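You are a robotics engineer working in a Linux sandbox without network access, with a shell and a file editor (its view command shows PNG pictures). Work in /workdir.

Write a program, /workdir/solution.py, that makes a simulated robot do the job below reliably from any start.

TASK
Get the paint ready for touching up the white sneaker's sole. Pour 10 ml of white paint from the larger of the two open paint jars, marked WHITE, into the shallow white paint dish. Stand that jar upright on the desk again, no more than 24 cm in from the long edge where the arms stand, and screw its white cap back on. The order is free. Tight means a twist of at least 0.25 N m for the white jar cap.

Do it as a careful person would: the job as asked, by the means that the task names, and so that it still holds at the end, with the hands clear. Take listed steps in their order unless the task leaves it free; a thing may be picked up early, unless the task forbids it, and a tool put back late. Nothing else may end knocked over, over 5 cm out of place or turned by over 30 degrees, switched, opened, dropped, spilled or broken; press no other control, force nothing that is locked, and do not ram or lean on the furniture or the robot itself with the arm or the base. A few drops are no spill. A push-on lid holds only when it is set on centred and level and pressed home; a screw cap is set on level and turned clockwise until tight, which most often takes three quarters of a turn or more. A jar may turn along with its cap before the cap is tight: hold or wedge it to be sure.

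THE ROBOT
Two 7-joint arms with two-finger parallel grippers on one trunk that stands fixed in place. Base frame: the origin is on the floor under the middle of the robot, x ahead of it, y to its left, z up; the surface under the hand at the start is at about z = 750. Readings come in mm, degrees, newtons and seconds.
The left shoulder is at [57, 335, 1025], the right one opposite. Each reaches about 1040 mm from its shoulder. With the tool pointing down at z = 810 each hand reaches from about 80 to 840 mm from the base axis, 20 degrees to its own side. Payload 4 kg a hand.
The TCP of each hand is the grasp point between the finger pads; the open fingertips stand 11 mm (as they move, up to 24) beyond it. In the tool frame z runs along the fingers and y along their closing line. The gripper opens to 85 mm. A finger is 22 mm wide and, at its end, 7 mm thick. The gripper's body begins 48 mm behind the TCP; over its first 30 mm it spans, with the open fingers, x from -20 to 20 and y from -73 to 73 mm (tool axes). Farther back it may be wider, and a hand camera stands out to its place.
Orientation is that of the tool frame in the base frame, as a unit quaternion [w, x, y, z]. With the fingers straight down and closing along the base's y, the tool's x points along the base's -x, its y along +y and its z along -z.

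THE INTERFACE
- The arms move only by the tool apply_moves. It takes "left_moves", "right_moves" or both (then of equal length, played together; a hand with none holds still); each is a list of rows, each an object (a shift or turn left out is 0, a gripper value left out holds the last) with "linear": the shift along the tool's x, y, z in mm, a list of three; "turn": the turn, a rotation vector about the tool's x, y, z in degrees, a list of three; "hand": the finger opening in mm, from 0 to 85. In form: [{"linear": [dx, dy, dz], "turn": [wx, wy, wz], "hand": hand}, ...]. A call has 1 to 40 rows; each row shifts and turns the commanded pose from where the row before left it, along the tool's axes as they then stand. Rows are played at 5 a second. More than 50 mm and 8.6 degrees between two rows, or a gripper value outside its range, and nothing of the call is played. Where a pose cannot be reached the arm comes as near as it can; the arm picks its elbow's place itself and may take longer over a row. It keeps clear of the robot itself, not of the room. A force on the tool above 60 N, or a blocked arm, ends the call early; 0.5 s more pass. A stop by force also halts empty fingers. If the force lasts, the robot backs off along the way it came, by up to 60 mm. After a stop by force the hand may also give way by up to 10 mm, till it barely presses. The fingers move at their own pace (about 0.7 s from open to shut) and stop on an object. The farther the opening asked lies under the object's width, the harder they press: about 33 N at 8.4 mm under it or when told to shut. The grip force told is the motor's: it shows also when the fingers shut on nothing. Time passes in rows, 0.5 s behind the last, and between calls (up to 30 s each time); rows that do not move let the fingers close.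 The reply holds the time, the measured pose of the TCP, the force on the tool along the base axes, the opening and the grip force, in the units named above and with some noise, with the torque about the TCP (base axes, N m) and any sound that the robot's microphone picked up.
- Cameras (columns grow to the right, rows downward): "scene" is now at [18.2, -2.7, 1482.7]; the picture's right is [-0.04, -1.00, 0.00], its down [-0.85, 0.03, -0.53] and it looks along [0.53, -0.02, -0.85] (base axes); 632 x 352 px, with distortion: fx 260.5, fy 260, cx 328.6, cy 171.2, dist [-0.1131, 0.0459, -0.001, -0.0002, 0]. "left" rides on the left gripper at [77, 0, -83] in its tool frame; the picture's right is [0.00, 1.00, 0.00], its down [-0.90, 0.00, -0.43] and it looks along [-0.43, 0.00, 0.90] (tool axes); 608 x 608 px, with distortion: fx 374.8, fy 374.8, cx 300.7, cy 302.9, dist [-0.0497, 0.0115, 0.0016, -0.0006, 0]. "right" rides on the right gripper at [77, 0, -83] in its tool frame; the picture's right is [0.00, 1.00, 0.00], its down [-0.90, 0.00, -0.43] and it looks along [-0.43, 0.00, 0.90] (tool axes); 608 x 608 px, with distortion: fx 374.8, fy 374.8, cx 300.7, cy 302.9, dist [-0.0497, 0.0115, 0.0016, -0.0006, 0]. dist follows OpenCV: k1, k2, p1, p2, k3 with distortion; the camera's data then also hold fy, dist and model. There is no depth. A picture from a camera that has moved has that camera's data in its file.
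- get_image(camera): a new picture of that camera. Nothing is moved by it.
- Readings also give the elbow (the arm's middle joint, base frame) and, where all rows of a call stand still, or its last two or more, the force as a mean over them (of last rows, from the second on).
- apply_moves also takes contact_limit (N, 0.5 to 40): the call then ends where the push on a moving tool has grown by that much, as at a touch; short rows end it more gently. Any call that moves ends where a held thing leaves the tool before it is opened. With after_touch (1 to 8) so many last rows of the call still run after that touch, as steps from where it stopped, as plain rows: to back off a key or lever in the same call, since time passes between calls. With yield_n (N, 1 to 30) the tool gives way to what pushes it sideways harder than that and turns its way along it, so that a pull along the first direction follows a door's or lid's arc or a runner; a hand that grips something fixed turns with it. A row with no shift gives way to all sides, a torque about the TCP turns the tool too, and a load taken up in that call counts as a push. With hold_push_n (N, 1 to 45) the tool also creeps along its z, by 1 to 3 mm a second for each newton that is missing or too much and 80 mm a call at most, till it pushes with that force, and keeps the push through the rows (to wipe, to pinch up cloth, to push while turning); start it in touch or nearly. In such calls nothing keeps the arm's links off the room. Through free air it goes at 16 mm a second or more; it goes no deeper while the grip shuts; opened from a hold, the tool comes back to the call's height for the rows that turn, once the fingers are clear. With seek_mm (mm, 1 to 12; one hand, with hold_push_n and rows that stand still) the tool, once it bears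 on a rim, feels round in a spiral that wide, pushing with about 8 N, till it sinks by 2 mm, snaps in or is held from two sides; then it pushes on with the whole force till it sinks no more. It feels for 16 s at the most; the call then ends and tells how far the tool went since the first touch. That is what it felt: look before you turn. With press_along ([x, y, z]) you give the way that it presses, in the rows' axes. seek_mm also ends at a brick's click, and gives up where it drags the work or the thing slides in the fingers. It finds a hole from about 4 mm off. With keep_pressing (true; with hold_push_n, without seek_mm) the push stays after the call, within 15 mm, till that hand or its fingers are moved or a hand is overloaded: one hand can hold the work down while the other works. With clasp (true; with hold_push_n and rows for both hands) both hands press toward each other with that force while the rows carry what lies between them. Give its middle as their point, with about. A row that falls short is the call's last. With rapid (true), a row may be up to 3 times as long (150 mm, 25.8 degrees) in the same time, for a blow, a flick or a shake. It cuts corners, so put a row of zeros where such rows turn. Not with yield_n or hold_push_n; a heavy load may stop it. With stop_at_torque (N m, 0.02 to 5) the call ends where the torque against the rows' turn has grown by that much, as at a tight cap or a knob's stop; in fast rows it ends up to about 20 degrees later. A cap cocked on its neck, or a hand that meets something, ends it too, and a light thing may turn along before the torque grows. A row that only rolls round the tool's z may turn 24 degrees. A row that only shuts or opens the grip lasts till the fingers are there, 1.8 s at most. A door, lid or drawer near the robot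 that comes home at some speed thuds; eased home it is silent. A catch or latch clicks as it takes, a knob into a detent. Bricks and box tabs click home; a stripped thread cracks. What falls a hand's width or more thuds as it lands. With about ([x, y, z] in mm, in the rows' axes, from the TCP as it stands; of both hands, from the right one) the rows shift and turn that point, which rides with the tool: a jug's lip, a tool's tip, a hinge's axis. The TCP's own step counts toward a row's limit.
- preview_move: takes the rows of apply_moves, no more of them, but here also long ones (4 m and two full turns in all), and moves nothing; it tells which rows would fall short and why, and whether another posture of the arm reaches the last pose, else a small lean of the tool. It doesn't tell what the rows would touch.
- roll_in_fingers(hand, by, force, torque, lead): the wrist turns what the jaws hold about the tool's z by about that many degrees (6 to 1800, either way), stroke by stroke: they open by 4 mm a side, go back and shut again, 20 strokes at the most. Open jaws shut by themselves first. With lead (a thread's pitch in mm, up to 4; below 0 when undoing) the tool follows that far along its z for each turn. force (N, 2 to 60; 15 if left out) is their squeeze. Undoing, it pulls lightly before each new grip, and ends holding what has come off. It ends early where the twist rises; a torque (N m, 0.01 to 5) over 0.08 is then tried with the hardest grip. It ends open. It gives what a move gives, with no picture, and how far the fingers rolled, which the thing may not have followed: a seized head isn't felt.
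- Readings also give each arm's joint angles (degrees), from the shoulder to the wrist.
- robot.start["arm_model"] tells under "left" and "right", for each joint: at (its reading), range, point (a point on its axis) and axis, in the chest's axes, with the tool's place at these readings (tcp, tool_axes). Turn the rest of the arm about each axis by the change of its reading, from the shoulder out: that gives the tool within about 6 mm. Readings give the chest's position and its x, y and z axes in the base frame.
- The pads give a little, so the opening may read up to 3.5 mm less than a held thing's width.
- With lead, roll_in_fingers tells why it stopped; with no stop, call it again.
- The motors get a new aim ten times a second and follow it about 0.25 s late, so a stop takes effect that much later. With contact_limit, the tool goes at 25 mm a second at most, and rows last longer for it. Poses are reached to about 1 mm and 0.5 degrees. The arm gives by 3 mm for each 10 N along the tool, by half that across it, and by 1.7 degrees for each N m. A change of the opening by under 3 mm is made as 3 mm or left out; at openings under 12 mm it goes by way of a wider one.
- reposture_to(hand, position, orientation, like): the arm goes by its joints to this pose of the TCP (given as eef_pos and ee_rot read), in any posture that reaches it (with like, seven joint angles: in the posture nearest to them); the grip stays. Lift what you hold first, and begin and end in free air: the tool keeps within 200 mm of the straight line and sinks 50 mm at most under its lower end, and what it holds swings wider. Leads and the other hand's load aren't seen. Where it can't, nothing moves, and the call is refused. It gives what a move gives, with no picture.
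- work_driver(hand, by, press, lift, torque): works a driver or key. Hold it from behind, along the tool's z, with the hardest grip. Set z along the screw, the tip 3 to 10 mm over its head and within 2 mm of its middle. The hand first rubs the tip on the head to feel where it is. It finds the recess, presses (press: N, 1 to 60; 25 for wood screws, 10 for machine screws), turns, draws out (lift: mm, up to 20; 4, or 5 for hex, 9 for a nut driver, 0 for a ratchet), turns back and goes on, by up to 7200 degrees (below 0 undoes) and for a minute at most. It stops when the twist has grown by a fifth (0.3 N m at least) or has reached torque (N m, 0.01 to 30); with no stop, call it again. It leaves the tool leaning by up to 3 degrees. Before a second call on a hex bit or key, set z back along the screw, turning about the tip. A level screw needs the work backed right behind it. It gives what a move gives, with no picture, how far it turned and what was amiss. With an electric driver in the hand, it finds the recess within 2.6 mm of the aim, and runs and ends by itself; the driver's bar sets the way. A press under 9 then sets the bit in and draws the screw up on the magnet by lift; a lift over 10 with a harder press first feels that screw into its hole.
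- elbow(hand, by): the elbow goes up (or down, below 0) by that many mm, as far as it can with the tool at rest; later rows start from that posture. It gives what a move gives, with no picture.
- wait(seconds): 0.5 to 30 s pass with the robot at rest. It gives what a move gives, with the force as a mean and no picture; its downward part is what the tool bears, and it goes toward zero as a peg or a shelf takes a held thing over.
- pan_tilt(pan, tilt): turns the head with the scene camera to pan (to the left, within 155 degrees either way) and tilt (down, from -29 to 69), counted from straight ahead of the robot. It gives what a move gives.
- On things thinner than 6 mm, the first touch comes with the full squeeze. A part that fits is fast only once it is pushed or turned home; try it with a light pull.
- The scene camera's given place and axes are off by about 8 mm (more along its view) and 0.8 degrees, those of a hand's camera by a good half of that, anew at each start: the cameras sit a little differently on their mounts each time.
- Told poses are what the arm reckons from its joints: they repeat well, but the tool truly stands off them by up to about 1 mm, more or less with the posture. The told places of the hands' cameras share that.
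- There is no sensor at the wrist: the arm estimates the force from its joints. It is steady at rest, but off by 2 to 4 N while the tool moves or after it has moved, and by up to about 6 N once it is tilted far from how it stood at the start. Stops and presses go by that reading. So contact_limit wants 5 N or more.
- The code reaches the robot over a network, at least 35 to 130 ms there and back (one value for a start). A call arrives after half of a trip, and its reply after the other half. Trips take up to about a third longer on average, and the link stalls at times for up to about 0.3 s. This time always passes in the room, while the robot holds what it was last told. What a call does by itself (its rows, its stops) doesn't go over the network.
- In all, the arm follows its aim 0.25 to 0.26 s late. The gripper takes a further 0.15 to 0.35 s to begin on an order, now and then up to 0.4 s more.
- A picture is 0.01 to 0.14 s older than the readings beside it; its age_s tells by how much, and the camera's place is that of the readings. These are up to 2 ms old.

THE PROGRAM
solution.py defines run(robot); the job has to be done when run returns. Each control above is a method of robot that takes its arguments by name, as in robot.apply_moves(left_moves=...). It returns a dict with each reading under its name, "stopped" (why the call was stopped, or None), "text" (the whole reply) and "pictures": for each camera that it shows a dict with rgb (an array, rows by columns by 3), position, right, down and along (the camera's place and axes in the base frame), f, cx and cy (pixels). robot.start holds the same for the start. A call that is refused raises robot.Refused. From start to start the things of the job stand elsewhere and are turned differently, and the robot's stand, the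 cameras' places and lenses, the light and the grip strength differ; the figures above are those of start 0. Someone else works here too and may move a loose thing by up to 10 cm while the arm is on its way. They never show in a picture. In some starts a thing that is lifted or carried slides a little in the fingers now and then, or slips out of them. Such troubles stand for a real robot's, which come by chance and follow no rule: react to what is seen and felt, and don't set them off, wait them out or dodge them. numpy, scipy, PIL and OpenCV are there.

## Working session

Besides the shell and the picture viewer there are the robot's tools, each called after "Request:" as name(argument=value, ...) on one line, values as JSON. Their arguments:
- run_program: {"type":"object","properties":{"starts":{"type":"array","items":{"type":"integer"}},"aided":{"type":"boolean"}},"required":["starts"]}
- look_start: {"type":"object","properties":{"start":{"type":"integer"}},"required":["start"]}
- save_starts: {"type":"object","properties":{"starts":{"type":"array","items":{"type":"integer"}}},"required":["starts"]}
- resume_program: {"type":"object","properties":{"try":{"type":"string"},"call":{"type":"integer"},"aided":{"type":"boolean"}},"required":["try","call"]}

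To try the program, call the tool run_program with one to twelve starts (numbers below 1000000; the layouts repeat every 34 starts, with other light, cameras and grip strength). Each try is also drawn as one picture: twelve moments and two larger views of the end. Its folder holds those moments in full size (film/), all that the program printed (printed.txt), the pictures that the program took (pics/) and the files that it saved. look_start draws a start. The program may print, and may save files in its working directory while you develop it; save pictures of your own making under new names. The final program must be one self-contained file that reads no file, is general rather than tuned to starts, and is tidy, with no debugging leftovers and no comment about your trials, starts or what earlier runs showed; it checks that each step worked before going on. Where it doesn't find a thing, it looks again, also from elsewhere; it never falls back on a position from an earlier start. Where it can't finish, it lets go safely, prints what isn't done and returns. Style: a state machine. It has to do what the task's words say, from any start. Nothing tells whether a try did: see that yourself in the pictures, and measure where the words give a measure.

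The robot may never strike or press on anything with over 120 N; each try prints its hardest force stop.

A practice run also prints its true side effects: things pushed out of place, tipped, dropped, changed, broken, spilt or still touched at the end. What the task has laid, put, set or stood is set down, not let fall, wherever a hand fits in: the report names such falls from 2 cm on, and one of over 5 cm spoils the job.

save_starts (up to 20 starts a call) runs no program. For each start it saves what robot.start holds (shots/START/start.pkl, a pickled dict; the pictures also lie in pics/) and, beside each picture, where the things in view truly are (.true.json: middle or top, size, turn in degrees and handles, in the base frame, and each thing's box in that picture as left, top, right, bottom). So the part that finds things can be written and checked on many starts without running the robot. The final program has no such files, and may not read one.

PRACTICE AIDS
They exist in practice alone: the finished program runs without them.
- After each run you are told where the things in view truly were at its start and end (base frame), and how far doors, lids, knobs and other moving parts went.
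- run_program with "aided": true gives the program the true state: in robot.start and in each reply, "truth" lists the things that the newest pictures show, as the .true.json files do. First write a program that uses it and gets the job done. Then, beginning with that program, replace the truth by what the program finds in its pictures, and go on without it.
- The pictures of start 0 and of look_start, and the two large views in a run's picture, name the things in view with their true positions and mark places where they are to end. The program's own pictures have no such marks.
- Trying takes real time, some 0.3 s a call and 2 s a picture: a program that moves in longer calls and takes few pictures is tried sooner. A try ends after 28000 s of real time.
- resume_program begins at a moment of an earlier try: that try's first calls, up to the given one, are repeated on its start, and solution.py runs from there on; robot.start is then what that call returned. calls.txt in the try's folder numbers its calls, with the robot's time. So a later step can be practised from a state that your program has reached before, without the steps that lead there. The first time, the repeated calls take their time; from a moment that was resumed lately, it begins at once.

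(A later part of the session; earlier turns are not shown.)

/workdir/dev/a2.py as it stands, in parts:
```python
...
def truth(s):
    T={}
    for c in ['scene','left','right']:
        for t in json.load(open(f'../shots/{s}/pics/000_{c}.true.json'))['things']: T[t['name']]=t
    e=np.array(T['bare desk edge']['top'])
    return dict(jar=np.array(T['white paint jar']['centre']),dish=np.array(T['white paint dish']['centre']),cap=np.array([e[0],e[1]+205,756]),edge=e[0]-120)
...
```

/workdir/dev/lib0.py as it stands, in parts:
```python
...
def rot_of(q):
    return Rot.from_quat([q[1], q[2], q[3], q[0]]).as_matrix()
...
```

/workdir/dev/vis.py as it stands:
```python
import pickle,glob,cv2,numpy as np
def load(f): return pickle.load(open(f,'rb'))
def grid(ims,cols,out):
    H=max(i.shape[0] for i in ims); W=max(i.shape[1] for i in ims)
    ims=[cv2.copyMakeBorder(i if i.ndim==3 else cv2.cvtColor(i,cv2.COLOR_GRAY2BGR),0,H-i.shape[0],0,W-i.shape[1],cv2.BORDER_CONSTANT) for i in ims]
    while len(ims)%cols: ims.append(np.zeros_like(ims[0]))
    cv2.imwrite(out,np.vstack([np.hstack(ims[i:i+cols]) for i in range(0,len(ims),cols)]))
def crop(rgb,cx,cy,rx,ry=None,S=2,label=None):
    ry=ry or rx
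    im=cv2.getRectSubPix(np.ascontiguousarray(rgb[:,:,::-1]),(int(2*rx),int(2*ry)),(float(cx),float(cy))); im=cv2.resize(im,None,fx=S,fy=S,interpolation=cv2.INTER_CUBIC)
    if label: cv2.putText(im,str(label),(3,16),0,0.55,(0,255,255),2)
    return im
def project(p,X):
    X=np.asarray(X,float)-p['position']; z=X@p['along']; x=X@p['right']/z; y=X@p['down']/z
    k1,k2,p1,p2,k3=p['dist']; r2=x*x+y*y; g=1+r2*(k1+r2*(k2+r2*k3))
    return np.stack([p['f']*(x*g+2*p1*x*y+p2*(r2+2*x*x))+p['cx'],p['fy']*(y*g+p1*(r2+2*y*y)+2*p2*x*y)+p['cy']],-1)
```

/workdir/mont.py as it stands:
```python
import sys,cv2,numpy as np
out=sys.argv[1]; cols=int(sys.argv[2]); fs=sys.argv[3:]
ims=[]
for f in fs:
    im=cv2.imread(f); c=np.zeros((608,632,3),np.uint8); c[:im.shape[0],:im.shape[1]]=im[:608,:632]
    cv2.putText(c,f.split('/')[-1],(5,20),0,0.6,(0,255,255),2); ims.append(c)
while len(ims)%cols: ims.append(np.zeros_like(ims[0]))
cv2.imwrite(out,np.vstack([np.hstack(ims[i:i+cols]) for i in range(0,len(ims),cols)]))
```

View /workdir/start0/pics/000_scene.png

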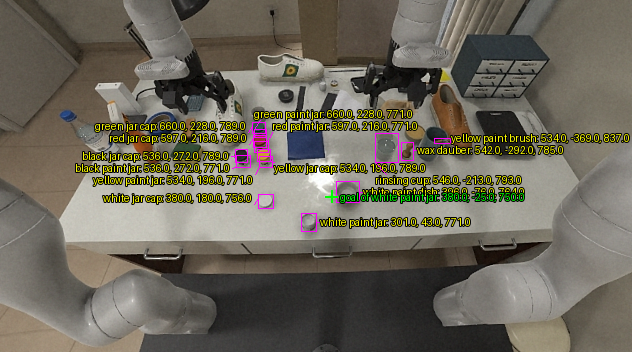

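View /workdir/runs/006_start0/film.png

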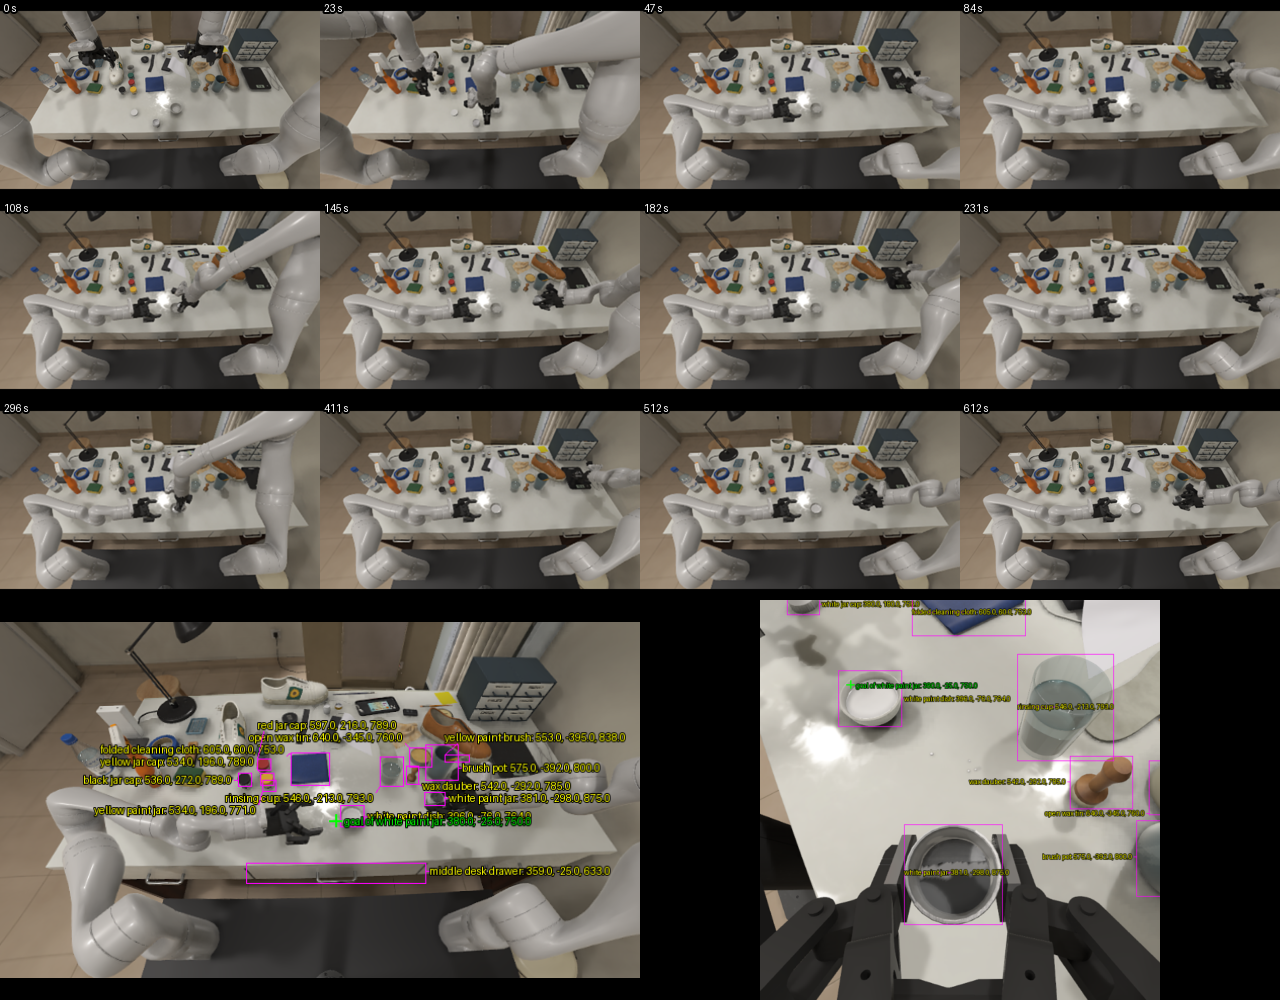

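```bash
cd /workdir; cat shots/0/pics/000_scene.true.json | python3 -c "
import json,sys
for t in json.load(sys.stdin)['things']: print({k:v for k,v in t.items() if k!='box'})
"; python3 -c "
import pickle
s=pickle.load(open('shots/0/start.pkl','rb'))
print(s.keys()); print(s['arm_model']); print(s['text'][:1500])
"
```

```text
{'name': 'white paint jar', 'centre': [301.0, 43.0, 771.0], 'size': [42.0, 42.0, 42.0], 'yaw': -163.0, 'tilt': 0, 'foot_top_z': [750.0, 792.0]}
{'name': 'white paint dish', 'centre': [396.0, -76.0, 764.0], 'size': [72.0, 70.0, 29.0], 'yaw': -131.0, 'tilt': 0, 'foot_top_z': [750.0, 779.0]}
{'name': 'bare desk edge', 'top': [380.0, -25.0, 750.0], 'size': [240.0, 1720.0], 'yaw': 180.0}
{'name': 'black jar cap', 'centre': [536.0, 272.0, 789.0], 'size': [44.0, 43.0, 12.0], 'yaw': -90.0, 'tilt': 0, 'foot_top_z': [783.0, 795.0]}
{'name': 'yellow jar cap', 'centre': [534.0, 196.0, 789.0], 'size': [44.0, 43.0, 12.0], 'yaw': -90.0, 'tilt': 0, 'foot_top_z': [783.0, 795.0]}
{'name': 'black paint jar', 'centre': [536.0, 272.0, 771.0], 'size': [42.0, 42.0, 42.0], 'yaw': -90.0, 'tilt': 0, 'foot_top_z': [750.0, 792.0]}
{'name': 'red jar cap', 'centre': [597.0, 216.0, 789.0], 'size': [44.0, 43.0, 12.0], 'yaw': -90.0, 'tilt': 0, 'foot_top_z': [783.0, 795.0]}
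{'name': 'yellow paint jar', 'centre': [534.0, 196.0, 771.0], 'size': [42.0, 42.0, 42.0], 'yaw': -90.0, 'tilt': 0, 'foot_top_z': [750.0, 792.0]}
{'name': 'red paint jar', 'centre': [597.0, 216.0, 771.0], 'size': [42.0, 42.0, 42.0], 'yaw': -90.0, 'tilt': 0, 'foot_top_z': [750.0, 792.0]}
{'name': 'white jar cap', 'centre': [380.0, 180.0, 756.0], 'size': [44.0, 43.0, 12.0], 'yaw': 180.0, 'tilt': 0, 'foot_top_z': [750.0, 762.0]}
{'name': 'green jar cap', 'centre': [660.0, 228.0, 789.0], 'size': [44.0, 43.0, 12.0], 'yaw': -90.0, 'tilt': 0, 'foot_top_z': [783.0, 795.0]}
{'name': 'rinsing cup', 'centre': [546.0, -213.0, 793.0], 'size': [68.0, 66.0, 85.0], 'yaw': 180.0, 'tilt': 0, 'foot_top_z': [750.0, 835.0]}
{'name': 'yellow paint brush', 'centre': [534.0, -369.0, 837.0], 'size': [190.0, 7.0, 7.0], 'yaw': -178.0, 'tilt': 58, 'foot_top_z': [755.0, 920.0]}
{'name': 'red paint brush', 'centre': [534.0, -382.0, 838.0], 'size': [190.0, 13.0, 7.0], 'yaw': 179.0, 'tilt': 58, 'foot_top_z': [755.0, 920.0]}
{'name': 'green paint jar', 'centre': [660.0, 228.0, 771.0], 'size': [42.0, 42.0, 42.0], 'yaw': -90.0, 'tilt': 0, 'foot_top_z': [750.0, 792.0]}
{'name': 'wax dauber', 'centre': [542.0, -292.0, 785.0], 'size': [32.0, 32.0, 70.0], 'yaw': 180.0, 'tilt': 0, 'foot_top_z': [750.0, 820.0]}
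dict_keys(['stopped', 'text', 'time', 'left_eef_pos', 'left_ee_rot', 'left_ft_force', 'left_ft_torque', 'left_gripper_width', 'left_grasp_force', 'left_joint angles', 'left_elbow', 'right_eef_pos', 'right_ee_rot', 'right_ft_force', 'right_ft_torque', 'right_gripper_width', 'right_grasp_force', 'right_joint angles', 'right_elbow', 'chest position', 'chest axes', 'head pan, tilt', 'pictures', 'arm_model'])
{'left': {'at': [-31.86, 23.9, -59.4, 84.47, 20.58, 83.28, 152.27], 'range': [[-175.0, 175.0], [-126.0, 126.0], [-175.0, 175.0], [2.0, 145.0], [-175.0, 175.0], [-117.0, 117.0], [-175.0, 175.0]], 'point': [[60.0, 330.0, -128.4], [57.2, 334.6, 0.0], [126.2, 385.0, 192.3], [196.0, 424.5, 386.9], [376.6, 322.7, 364.7], [469.7, 273.6, 352.3], [469.6, 273.5, 184.9]], 'axis': [[0.0, 0.0, -1.0], [-0.5278, 0.8494, 0.0], [0.3441, 0.2138, 0.9143], [0.3997, 0.8478, -0.3486], [0.8788, -0.4625, -0.1171], [0.4658, 0.8849, 0.0005], [0.0002, 0.0004, -1.0]], 'slides': [False, False, False, False, False, False, False], 'tcp': [469.6, 273.6, 42.8], 'tool_axes': [[-1.0, 0.0005, -0.0002], [0.0005, 1.0, 0.0004], [0.0002, 0.0004, -1.0]]}, 'right': {'at': [0.58, 15.35, -32.13, 80.15, 8.14, 86.83, 147.82], 'range': [[-175.0, 175.0], [-126.0, 126.0], [-175.0, 175.0], [2.0, 145.0], [-175.0, 175.0], [-117.0, 117.0], [-175.0, 175.0]], 'point': [[60.0, -330.0, -128.4], [60.1, -335.4, 0.0], [115.8, -341.2, 202.9], [168.2, -335.3, 406.6], [340.9, -218.9, 395.9], [430.3, -162.3, 390.0], [430.1, -162.3, 222.5]], 'axis': [[0.0, 0.0, 1.0], [-0.0102, 0.9999, 0.0], [-0.2648, -0.0027, -0.9643], [-0.5214, 0.8416, 0.1408], [-0.8445, -0.5326, 0.0559], [-0.5334, 0.8458, -0.0005], [0.0002, 0.0008, 1.0]], 'slides': [False, False, False, False, False, False, False], 'tcp': [430.1, -162.4, 80.5], 'tool_axes': [[-1.0,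 -0.001, 0.0002], [-0.001, 1.0, -0.0008], [-0.0002, -0.0008, -1.0]]}}
time: 0.0
left_eef_pos: [469.9, 273.3, 1067.7]
left_ee_rot: [0.0, 0.001, 1.0, 0.0]
left_ft_force: [0.0, 0.0, 0.0]
left_ft_torque: [0.0, 0.0, 0.0]
left_gripper_width: 85.3
left_grasp_force: 0.0
left_joint angles: [-31.9, 23.9, -59.4, 84.5, 20.6, 83.3, 152.3]
left_elbow: [196.0, 423.9, 1412.1]
right_eef_pos: [430.2, -162.6, 1105.4]
right_ee_rot: [0.0, 0.0, 1.0, 0.0]
right_ft_force: [0.0, 0.0, 0.0]
right_ft_torque: [0.0, 0.0, 0.0]
right_gripper_width: 85.3
right_grasp_force: 0.1
right_joint angles: [0.6, 15.4, -32.1, 80.1, 8.1, 86.8, 147.8]
right_elbow: [168.0, -335.2, 1431.1]
chest position: [-0.0, -0.0, 1024.9]
chest axes: [[1.0, -0.0004, 0.0], [0.0004, 1.0, 0.0], [0.0, 0.0, 1.0]]
head pan, tilt: [-2.1, 58.1]
```

```bash
cd /workdir; ls runs/006_start0/pics | head -20; python3 mont.py v/m.png 2 $(ls runs/006_start0/pics/*left.png | sed -n '2p;3p;8p;20p')
```

```text
000_left.json
000_left.png
000_right.json
000_right.png
000_scene.json
000_scene.png
041_right.json
041_right.png
044_right.json
044_right.png
057_right.json
057_right.png
058_left.json
058_left.png
061_right.json
061_right.png
062_left.json
062_left.png
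073_right.json
073_right.png
```

View /workdir/v/m.png

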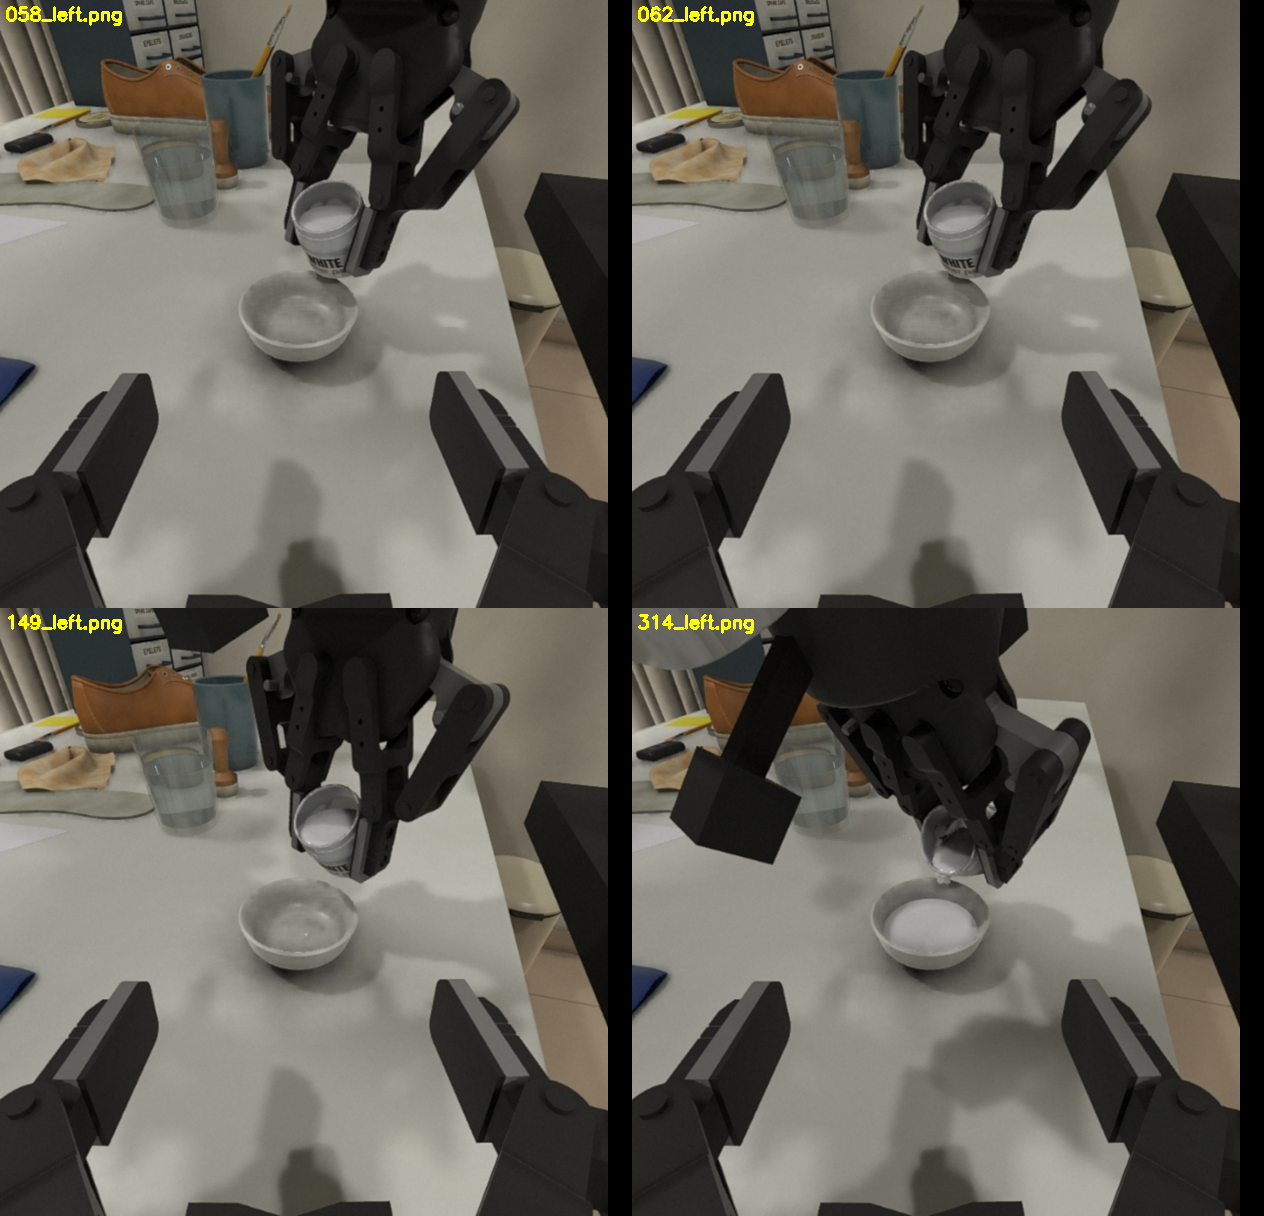

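```bash
cd /workdir/dev; cat > a6.py <<'E'
from vis import *; from lib0 import *
import itertools
fs=sorted(glob.glob('../runs/006_start0/p*left_pour*.pkl'))
ims=[]
for f in [fs[-5],fs[-3],fs[-1],fs[-7]]:
    d=load(f); p=d['pic']; L=d['last']; P=np.array(L['right_eef_pos']); R=rot_of(L['right_ee_rot'])
    im=np.ascontiguousarray(np.clip((p['rgb'][:,:,::-1]/255.)**0.55*255,0,255).astype(np.uint8))
    c=np.array([77,0,-83.]); a=np.array([-.43,0,.903]); r=np.array([0,1,0.]); dn=np.array([-.903,0,-.43])
    V={k:P+R@(c+a*k[0]+r*k[1]+dn*k[2]) for k in itertools.product((0,-25),(-15,15),(-15,15))}
    for k in V:
        for m in V:
            if sum(x!=y for x,y in zip(k,m))==1: cv2.line(im,tuple(project(p,V[k]).astype(int)),tuple(project(p,V[m]).astype(int)),(0,255,0),1)
    ims.append(im)
grid(ims,2,'../v/m.png')
E
python3 a6.py
```

```text
(no output)
```

View /workdir/v/m.png

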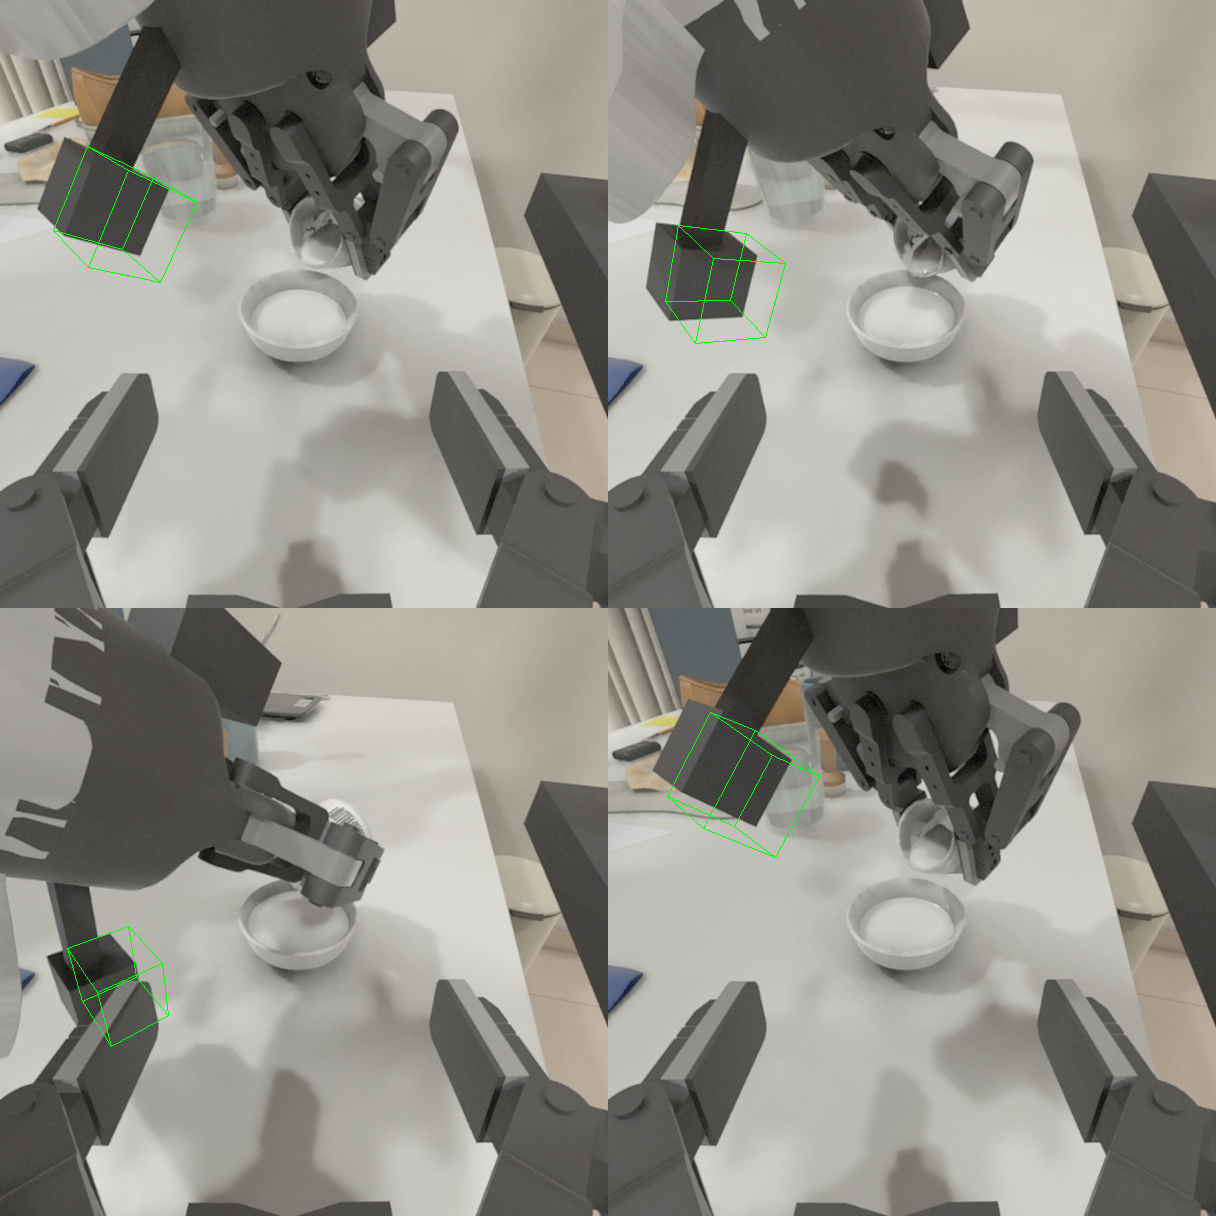

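```bash
cd /workdir/dev; cat > a7.py <<'E'
from a2 import *
for s in range(34):
    T=truth(s); e=T['edge']; yd=T['cap'][1]-205; d=load(f'../shots/{s}/start.pkl')
    print(s,e,yd,'jar',int(T['jar'][0]-e),int(T['jar'][1]-yd),'dish',int(T['dish'][0]-e),int(T['dish'][1]-yd),'L',np.round(d['left_eef_pos']),'R',np.round(d['right_eef_pos']),np.round(d['right_joint angles']).astype(int),np.round(d['left_joint angles']).astype(int))
E
python3 a7.py; grep -h -o '"name": "[^"]*"' ../shots/*/pics/*.true.json | sort | uniq -c | sort -rn | head -50; python3 - <<'E'
import pickle,glob
seen={}
for f in glob.glob('/workdir/runs/00[456]*/p*.pkl'):
    for t in pickle.load(open(f,'rb'))['truth'] or []:
        seen.setdefault(t['name'],t)
for k,t in seen.items(): print(k,t.get('centre',t.get('top')),t['size'],t.get('yaw'),t.get('foot_top_z'))
E
```

```text
0 260.0 -25.0 jar 41 68 dish 136 -51 L [ 470.  273. 1068.] R [ 430. -163. 1105.] [  1  15 -32  80   8  87 148] [-32  24 -59  84  21  83 152]
1 210.0 -75.0 jar 25 238 dish 110 -183 L [ 490.  234. 1052.] R [ 424. -177. 1104.] [-13  17 -48  82  12  87 145] [ -9  21 -31  82  11  79 157]
2 210.0 -75.0 jar 190 149 dish 177 -76 L [ 486.  244. 1058.] R [ 420. -187. 1095.] [-15  16 -49  85  12  85 146] [ -4  19 -21  83   7  80 162]
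3 210.0 -125.0 jar 148 127 dish 160 -262 L [ 544.  -10. 1087.] R [ 438. -449. 1075.] [  24   15   55   89  -13   82 -148] [ 36  42   3  37  -2 101 146]
4 210.0 -125.0 jar 194 -9 dish 89 -59 L [ 375.   26. 1041.] R [ 435. -451. 1094.] [  26   15   59   86  -13   86 -147] [ 30  20 -20  85   7  77 130]
5 210.0 -75.0 jar 239 149 dish 74 -181 L [ 451.   90. 1100.] R [ 460. -289. 1072.] [-42  33 -82  86  33  89 141] [ 18  22 -21  71   8  89 142]
6 210.0 -125.0 jar 195 181 dish 47 -71 L [ 521.  152. 1013.] R [ 475. -264. 1044.] [-35  33 -74  87  32  84 141] [ -2  32 -40  76  20  78 143]
7 210.0 -75.0 jar 123 -27 dish 49 -216 L [ 375.  -34. 1039.] R [ 438. -440. 1109.] [  38   22   80   84  -22   91 -139] [ 52  24   5  77  -2  79 133]
8 210.0 -75.0 jar 198 65 dish 172 -281 L [ 452.   88. 1072.] R [ 466. -419. 1083.] [  28   19   58   84  -16   85 -150] [ 18  22 -21  76   8  84 141]
9 210.0 -125.0 jar 21 98 dish 51 -124 L [ 454.   70. 1078.] R [ 460. -426. 1105.] [  32   21   67   82  -19   90 -146] [ 24  23 -16  72   6  85 142]
10 210.0 -75.0 jar 196 -40 dish 47 6 L [ 520.  154. 1019.] R [ 446. -311. 1102.] [-48  29 -83  83  29  92 147] [ -3  32 -42  76  21  80 142]
11 210.0 -125.0 jar 198 307 dish 146 54 L [ 498.  382. 1024.] R [ 449.  -98. 1058.] [ 14  22 -24  79   9  81 141] [  36   30   69   89  -28   81 -146]
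12 260.0 -125.0 jar 99 124 dish 228 -82 L [ 450.   92. 1044.] R [ 442. -315. 1063.] [-50  36 -90  90  36  90 140] [ 16  23 -23  80   9  79 141]
13 210.0 -25.0 jar 88 87 dish 40 -153 L [ 487.  241. 1074.] R [ 469. -274. 1041.] [-38  32 -75  88  31  83 142] [ -3  19 -21  80   7  82 162]
14 210.0 -75.0 jar 239 -71 dish 61 -47 L [ 538.   79. 1035.] R [ 509. -414. 1077.] [  27   27   62   78  -24   89 -147] [ 12  36 -31  63  18  85 140]
15 260.0 -125.0 jar 99 40 dish 226 -71 L [ 447.  110. 1033.] R [ 449. -306. 1089.] [-47  31 -84  85  31  91 145] [  8  23 -32  84  12  76 139]
16 210.0 -25.0 jar 209 59 dish 51 -154 L [ 501.  212. 1019.] R [ 417. -194. 1101.] [-24  18 -62  85  16  87 143] [-24  38 -70  83  35  83 134]
17 210.0 -25.0 jar 228 7 dish 173 -105 L [ 436.  146. 1116.] R [ 498. -219. 1055.] [-22  32 -63  79  28  86 141] [  9  16 -24  76   6  89 148]
18 210.0 -125.0 jar 120 -16 dish 180 -134 L [ 376.   -8. 1110.] R [ 409. -475. 1119.] [  24   12   59   85  -10   89 -145] [ 34  22 -20  69   7  90 127]
19 210.0 -75.0 jar 36 -29 dish 146 -146 L [ 540.   61. 1106.] R [ 439. -472. 1089.] [  20   16   55   85  -14   85 -144] [ 23  36 -16  47   9  98 146]
20 260.0 -125.0 jar 189 91 dish 47 -31 L [ 522.  150. 1018.] R [ 474. -266. 1018.] [-36  34 -72  90  32  80 140] [  2  31 -33  75  17  79 146]
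21 210.0 25.0 jar 220 24 dish 176 -249 L [ 436.  147. 1084.] R [ 562. -348. 1010.] [  27   34   52   78  -27   81 -156] [ -4  19 -43  82  13  84 141]
22 260.0 -75.0 jar 163 14 dish 165 107 L [ 483.  249. 1039.] R [ 433. -156. 1090.] [ -6  18 -44  81  13  85 142] [ -7  19 -24  86   8  76 162]
23 210.0 -125.0 jar 12 146 dish 45 -36 L [ 441.  129. 1054.] R [ 452. -302. 1084.] [-46  32 -84  85  31  91 144] [  6  20 -30  84  10  79 143]
24 210.0 -125.0 jar 187 -89 dish 61 84 L [ 451.   90. 1038.] R [ 430. -333. 1073.] [121 -40  78  94  39  95 137] [ 13  24 -28  81  11  78 139]
25 210.0 -125.0 jar 21 -58 dish 103 -27 L [ 376.  -13. 1030.] R [ 439. -457. 1088.] [  30   20   69   87  -18   86 -141] [ 32  24 -23  80   9  77 124]
26 260.0 -75.0 jar 45 149 dish 141 66 L [ 467.  278. 1018.] R [ 447. -109. 1033.] [  7  23 -33  84  13  77 139] [-23  21 -42  92  14  72 159]
27 210.0 -25.0 jar 46 197 dish 40 -67 L [ 482.  438. 1018.] R [ 374.  -44. 1035.] [ 36  17  -9  88   3  75 135] [  12   21   37   90  -13   74 -153]
28 210.0 -75.0 jar 43 1 dish 64 -110 L [ 455.   69. 1071.] R [ 434. -328. 1097.] [121 -34  82  90  34  95 142] [ 22  24 -18  73   7  84 141]
29 210.0 -125.0 jar 211 173 dish 56 -29 L [ 502.  207. 1018.] R [ 398. -230. 1107.] [-41  18 -77  88  18  88 144] [-10  27 -40  83  18  76 149]
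30 210.0 -125.0 jar 58 78 dish 61 -149 L [ 377.   14. 1027.] R [ 398. -457. 1057.] [  18    9   46   97   -6   77 -151] [ 42  20  -5  85   2  74 134]
31 210.0 -75.0 jar 190 119 dish 118 -89 L [ 508.  193. 1016.] R [ 406. -215. 1107.] [-35  20 -74  86  19  88 141] [-12  31 -49  82  23  78 143]
32 210.0 -25.0 jar 246 -94 dish 50 -146 L [ 375.   35. 1023.] R [ 451. -303. 1085.] [-46  31 -83  85  31  91 144] [ 39  18  -5  89   2  73 136]
33 260.0 -25.0 jar 19 -46 dish 24 -157 L [ 454.   70. 1102.] R [ 493. -387. 1036.] [  30   24   56   88  -20   79 -152] [ 21  23 -20  68   8  90 140]
    162 "name": "yellow jar cap"
    162 "name": "white paint jar"
    162 "name": "white paint dish"
    162 "name": "bare desk edge"
    159 "name": "red jar cap"
    153 "name": "yellow paint jar"
    144 "name": "rinsing cup"
    144 "name": "black jar cap"
    141 "name": "red paint jar"
    138 "name": "yellow paint brush"
    138 "name": "red paint brush"
    123 "name": "wax dauber"
    123 "name": "green jar cap"
    111 "name": "black paint jar"
    102 "name": "white jar cap"
     96 "name": "brush pot"
     75 "name": "folded cleaning cloth"
     69 "name": "green paint jar"
     57 "name": "open wax tin"
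     27 "name": "mixing cup"
     27 "name": "left sunflower sneaker"
     24 "name": "sponge"
     24 "name": "brown sneaker"
     18 "name": "grey insole"
     12 "name": "stained rag"
     12 "name": "small spray bottle"
     12 "name": "shoe brush"
      6 "name": "small spray bottle trigger"
      3 "name": "water bottle"
      3 "name": "masking tape"
      3 "name": "lid"
white paint jar [640.0, -703.0, 789.0] [42.0, 42.0, 42.0] 106.0 [768.0, 810.0]
white paint dish [396.0, -76.0, 764.0] [72.0, 70.0, 29.0] -131.0 [750.0, 779.0]
bare desk edge [380.0, -25.0, 750.0] [240.0, 1720.0] 180.0 None
kitchen scale [640.0, -700.0, 759.0] [170.0, 220.0, 18.0] -90.0 [750.0, 768.0]Traceback (most recent call last):
  File "<stdin>", line 6, in <module>
KeyError: 'size'
```

```bash
cd /workdir/dev; python3 - <<'E'
import pickle,glob,json
seen={}
for f in sorted(glob.glob('/workdir/runs/00[456]*/p*.pkl')):
    for t in pickle.load(open(f,'rb'))['truth'] or []:
        seen.setdefault(t['name'],t)
for k,t in seen.items():
    c=t.get('centre',t.get('top'))
    print(k,c and (c[0]-260,c[1]+25),t.get('size'),t.get('yaw'),t.get('foot_top_z'))
for f in glob.glob('/workdir/shots/*/pics/*.true.json'):
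    T=json.load(open(f))['things']
    e=[t for t in T if t['name']=='bare desk edge'][0]['top']
    for t in T:
        if t['name'] not in seen:
            seen[t['name']]=t; c=t.get('centre',t.get('top')); print('*',t['name'],c and (c[0]-e[0]+120,c[1]-e[1]),t.get('size'),t.get('yaw'),t.get('foot_top_z'))
E
```

```text
white paint jar (41.0, 68.0) [42.0, 42.0, 42.0] -163.0 [750.0, 792.0]
white paint dish (136.0, -51.0) [72.0, 70.0, 29.0] -131.0 [750.0, 779.0]
bare desk edge (120.0, 0.0) [240.0, 1720.0] 180.0 None
rinsing cup (286.0, -188.0) [68.0, 66.0, 85.0] 180.0 [750.0, 835.0]
middle desk drawer (99.0, 0.0) None None None
white jar cap (120.0, 205.0) [44.0, 43.0, 12.0] 180.0 [750.0, 762.0]
black jar cap (276.0, 297.0) [44.0, 43.0, 12.0] -90.0 [783.0, 795.0]
wax dauber (282.0, -267.0) [32.0, 32.0, 70.0] 180.0 [750.0, 820.0]
yellow jar cap (274.0, 221.0) [44.0, 43.0, 12.0] -90.0 [783.0, 795.0]
folded cleaning cloth (345.0, 85.0) None None None
black paint jar (276.0, 297.0) [42.0, 42.0, 42.0] -90.0 [750.0, 792.0]
red jar cap (337.0, 241.0) [44.0, 43.0, 12.0] -90.0 [783.0, 795.0]
yellow paint jar (274.0, 221.0) [42.0, 42.0, 42.0] -90.0 [750.0, 792.0]
red paint jar (337.0, 241.0) [42.0, 42.0, 42.0] -90.0 [750.0, 792.0]
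yellow paint brush (274.0, -344.0) [190.0, 7.0, 7.0] -178.0 [755.0, 920.0]
green jar cap (400.0, 253.0) [44.0, 43.0, 12.0] -90.0 [783.0, 795.0]
green paint jar (400.0, 253.0) [42.0, 42.0, 42.0] -90.0 [750.0, 792.0]
sponge (310.0, 505.0) None None None
red paint brush (274.0, -357.0) [190.0, 13.0, 7.0] 179.0 [755.0, 920.0]
kitchen scale tare button (294.0, -730.0) None None None
kitchen scale (380.0, -675.0) [170.0, 220.0, 18.0] -90.0 [750.0, 768.0]
brush pot (295.0, -350.0) [76.0, 76.0, 100.0] 180.0 [750.0, 850.0]
brown sneaker (419.0, -460.0) [285.0, 102.0, 103.0] -176.0 [750.0, 853.0]
white shoelace (385.0, -830.0) None None None
chalk stick (637.0, -616.0) [70.0, 11.0, 11.0] -174.0 [758.0, 769.0]
heel pad (637.0, -749.0) [56.0, 46.0, 5.0] -174.0 [758.0, 763.0]
eyelets drawer (665.0, -644.0) None None None
chalk drawer (665.0, -644.0) None None None
heel pads drawer (665.0, -777.0) None None None
spare caps drawer (665.0, -644.0) None None None
right desk drawer (99.0, -560.0) None None None
* open wax tin (380.0, -320.0) [74.0, 74.0, 20.0] 180.0 [750.0, 770.0]
* stained rag (514.0, -283.0) None None None
* grey insole (472.0, -202.0) [270.0, 88.0, 4.0] 3.0 [750.0, 754.0]
* small spray bottle (320.0, 645.0) [99.0, 52.0, 225.0] -150.0 [750.0, 975.0]
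* shoe brush (420.0, 525.0) [95.0, 36.0, 34.0] -175.0 [750.0, 784.0]
* left sunflower sneaker (480.0, 375.0) [285.0, 102.0, 103.0] -172.0 [750.0, 853.0]
* small spray bottle trigger (347.0, 660.0) None None None
* lid (320.0, 795.0) [32.0, 32.0, 13.0] 180.0 [953.0, 966.0]
* water bottle (320.0, 795.0) [64.0, 64.0, 213.0] 180.0 [750.0, 963.0]
* masking tape (460.0, 655.0) [112.0, 112.0, 25.0] 180.0 [750.0, 775.0]
* mixing cup (475.0, 263.0) [54.0, 53.0, 45.0] 180.0 [750.0, 795.0]
```

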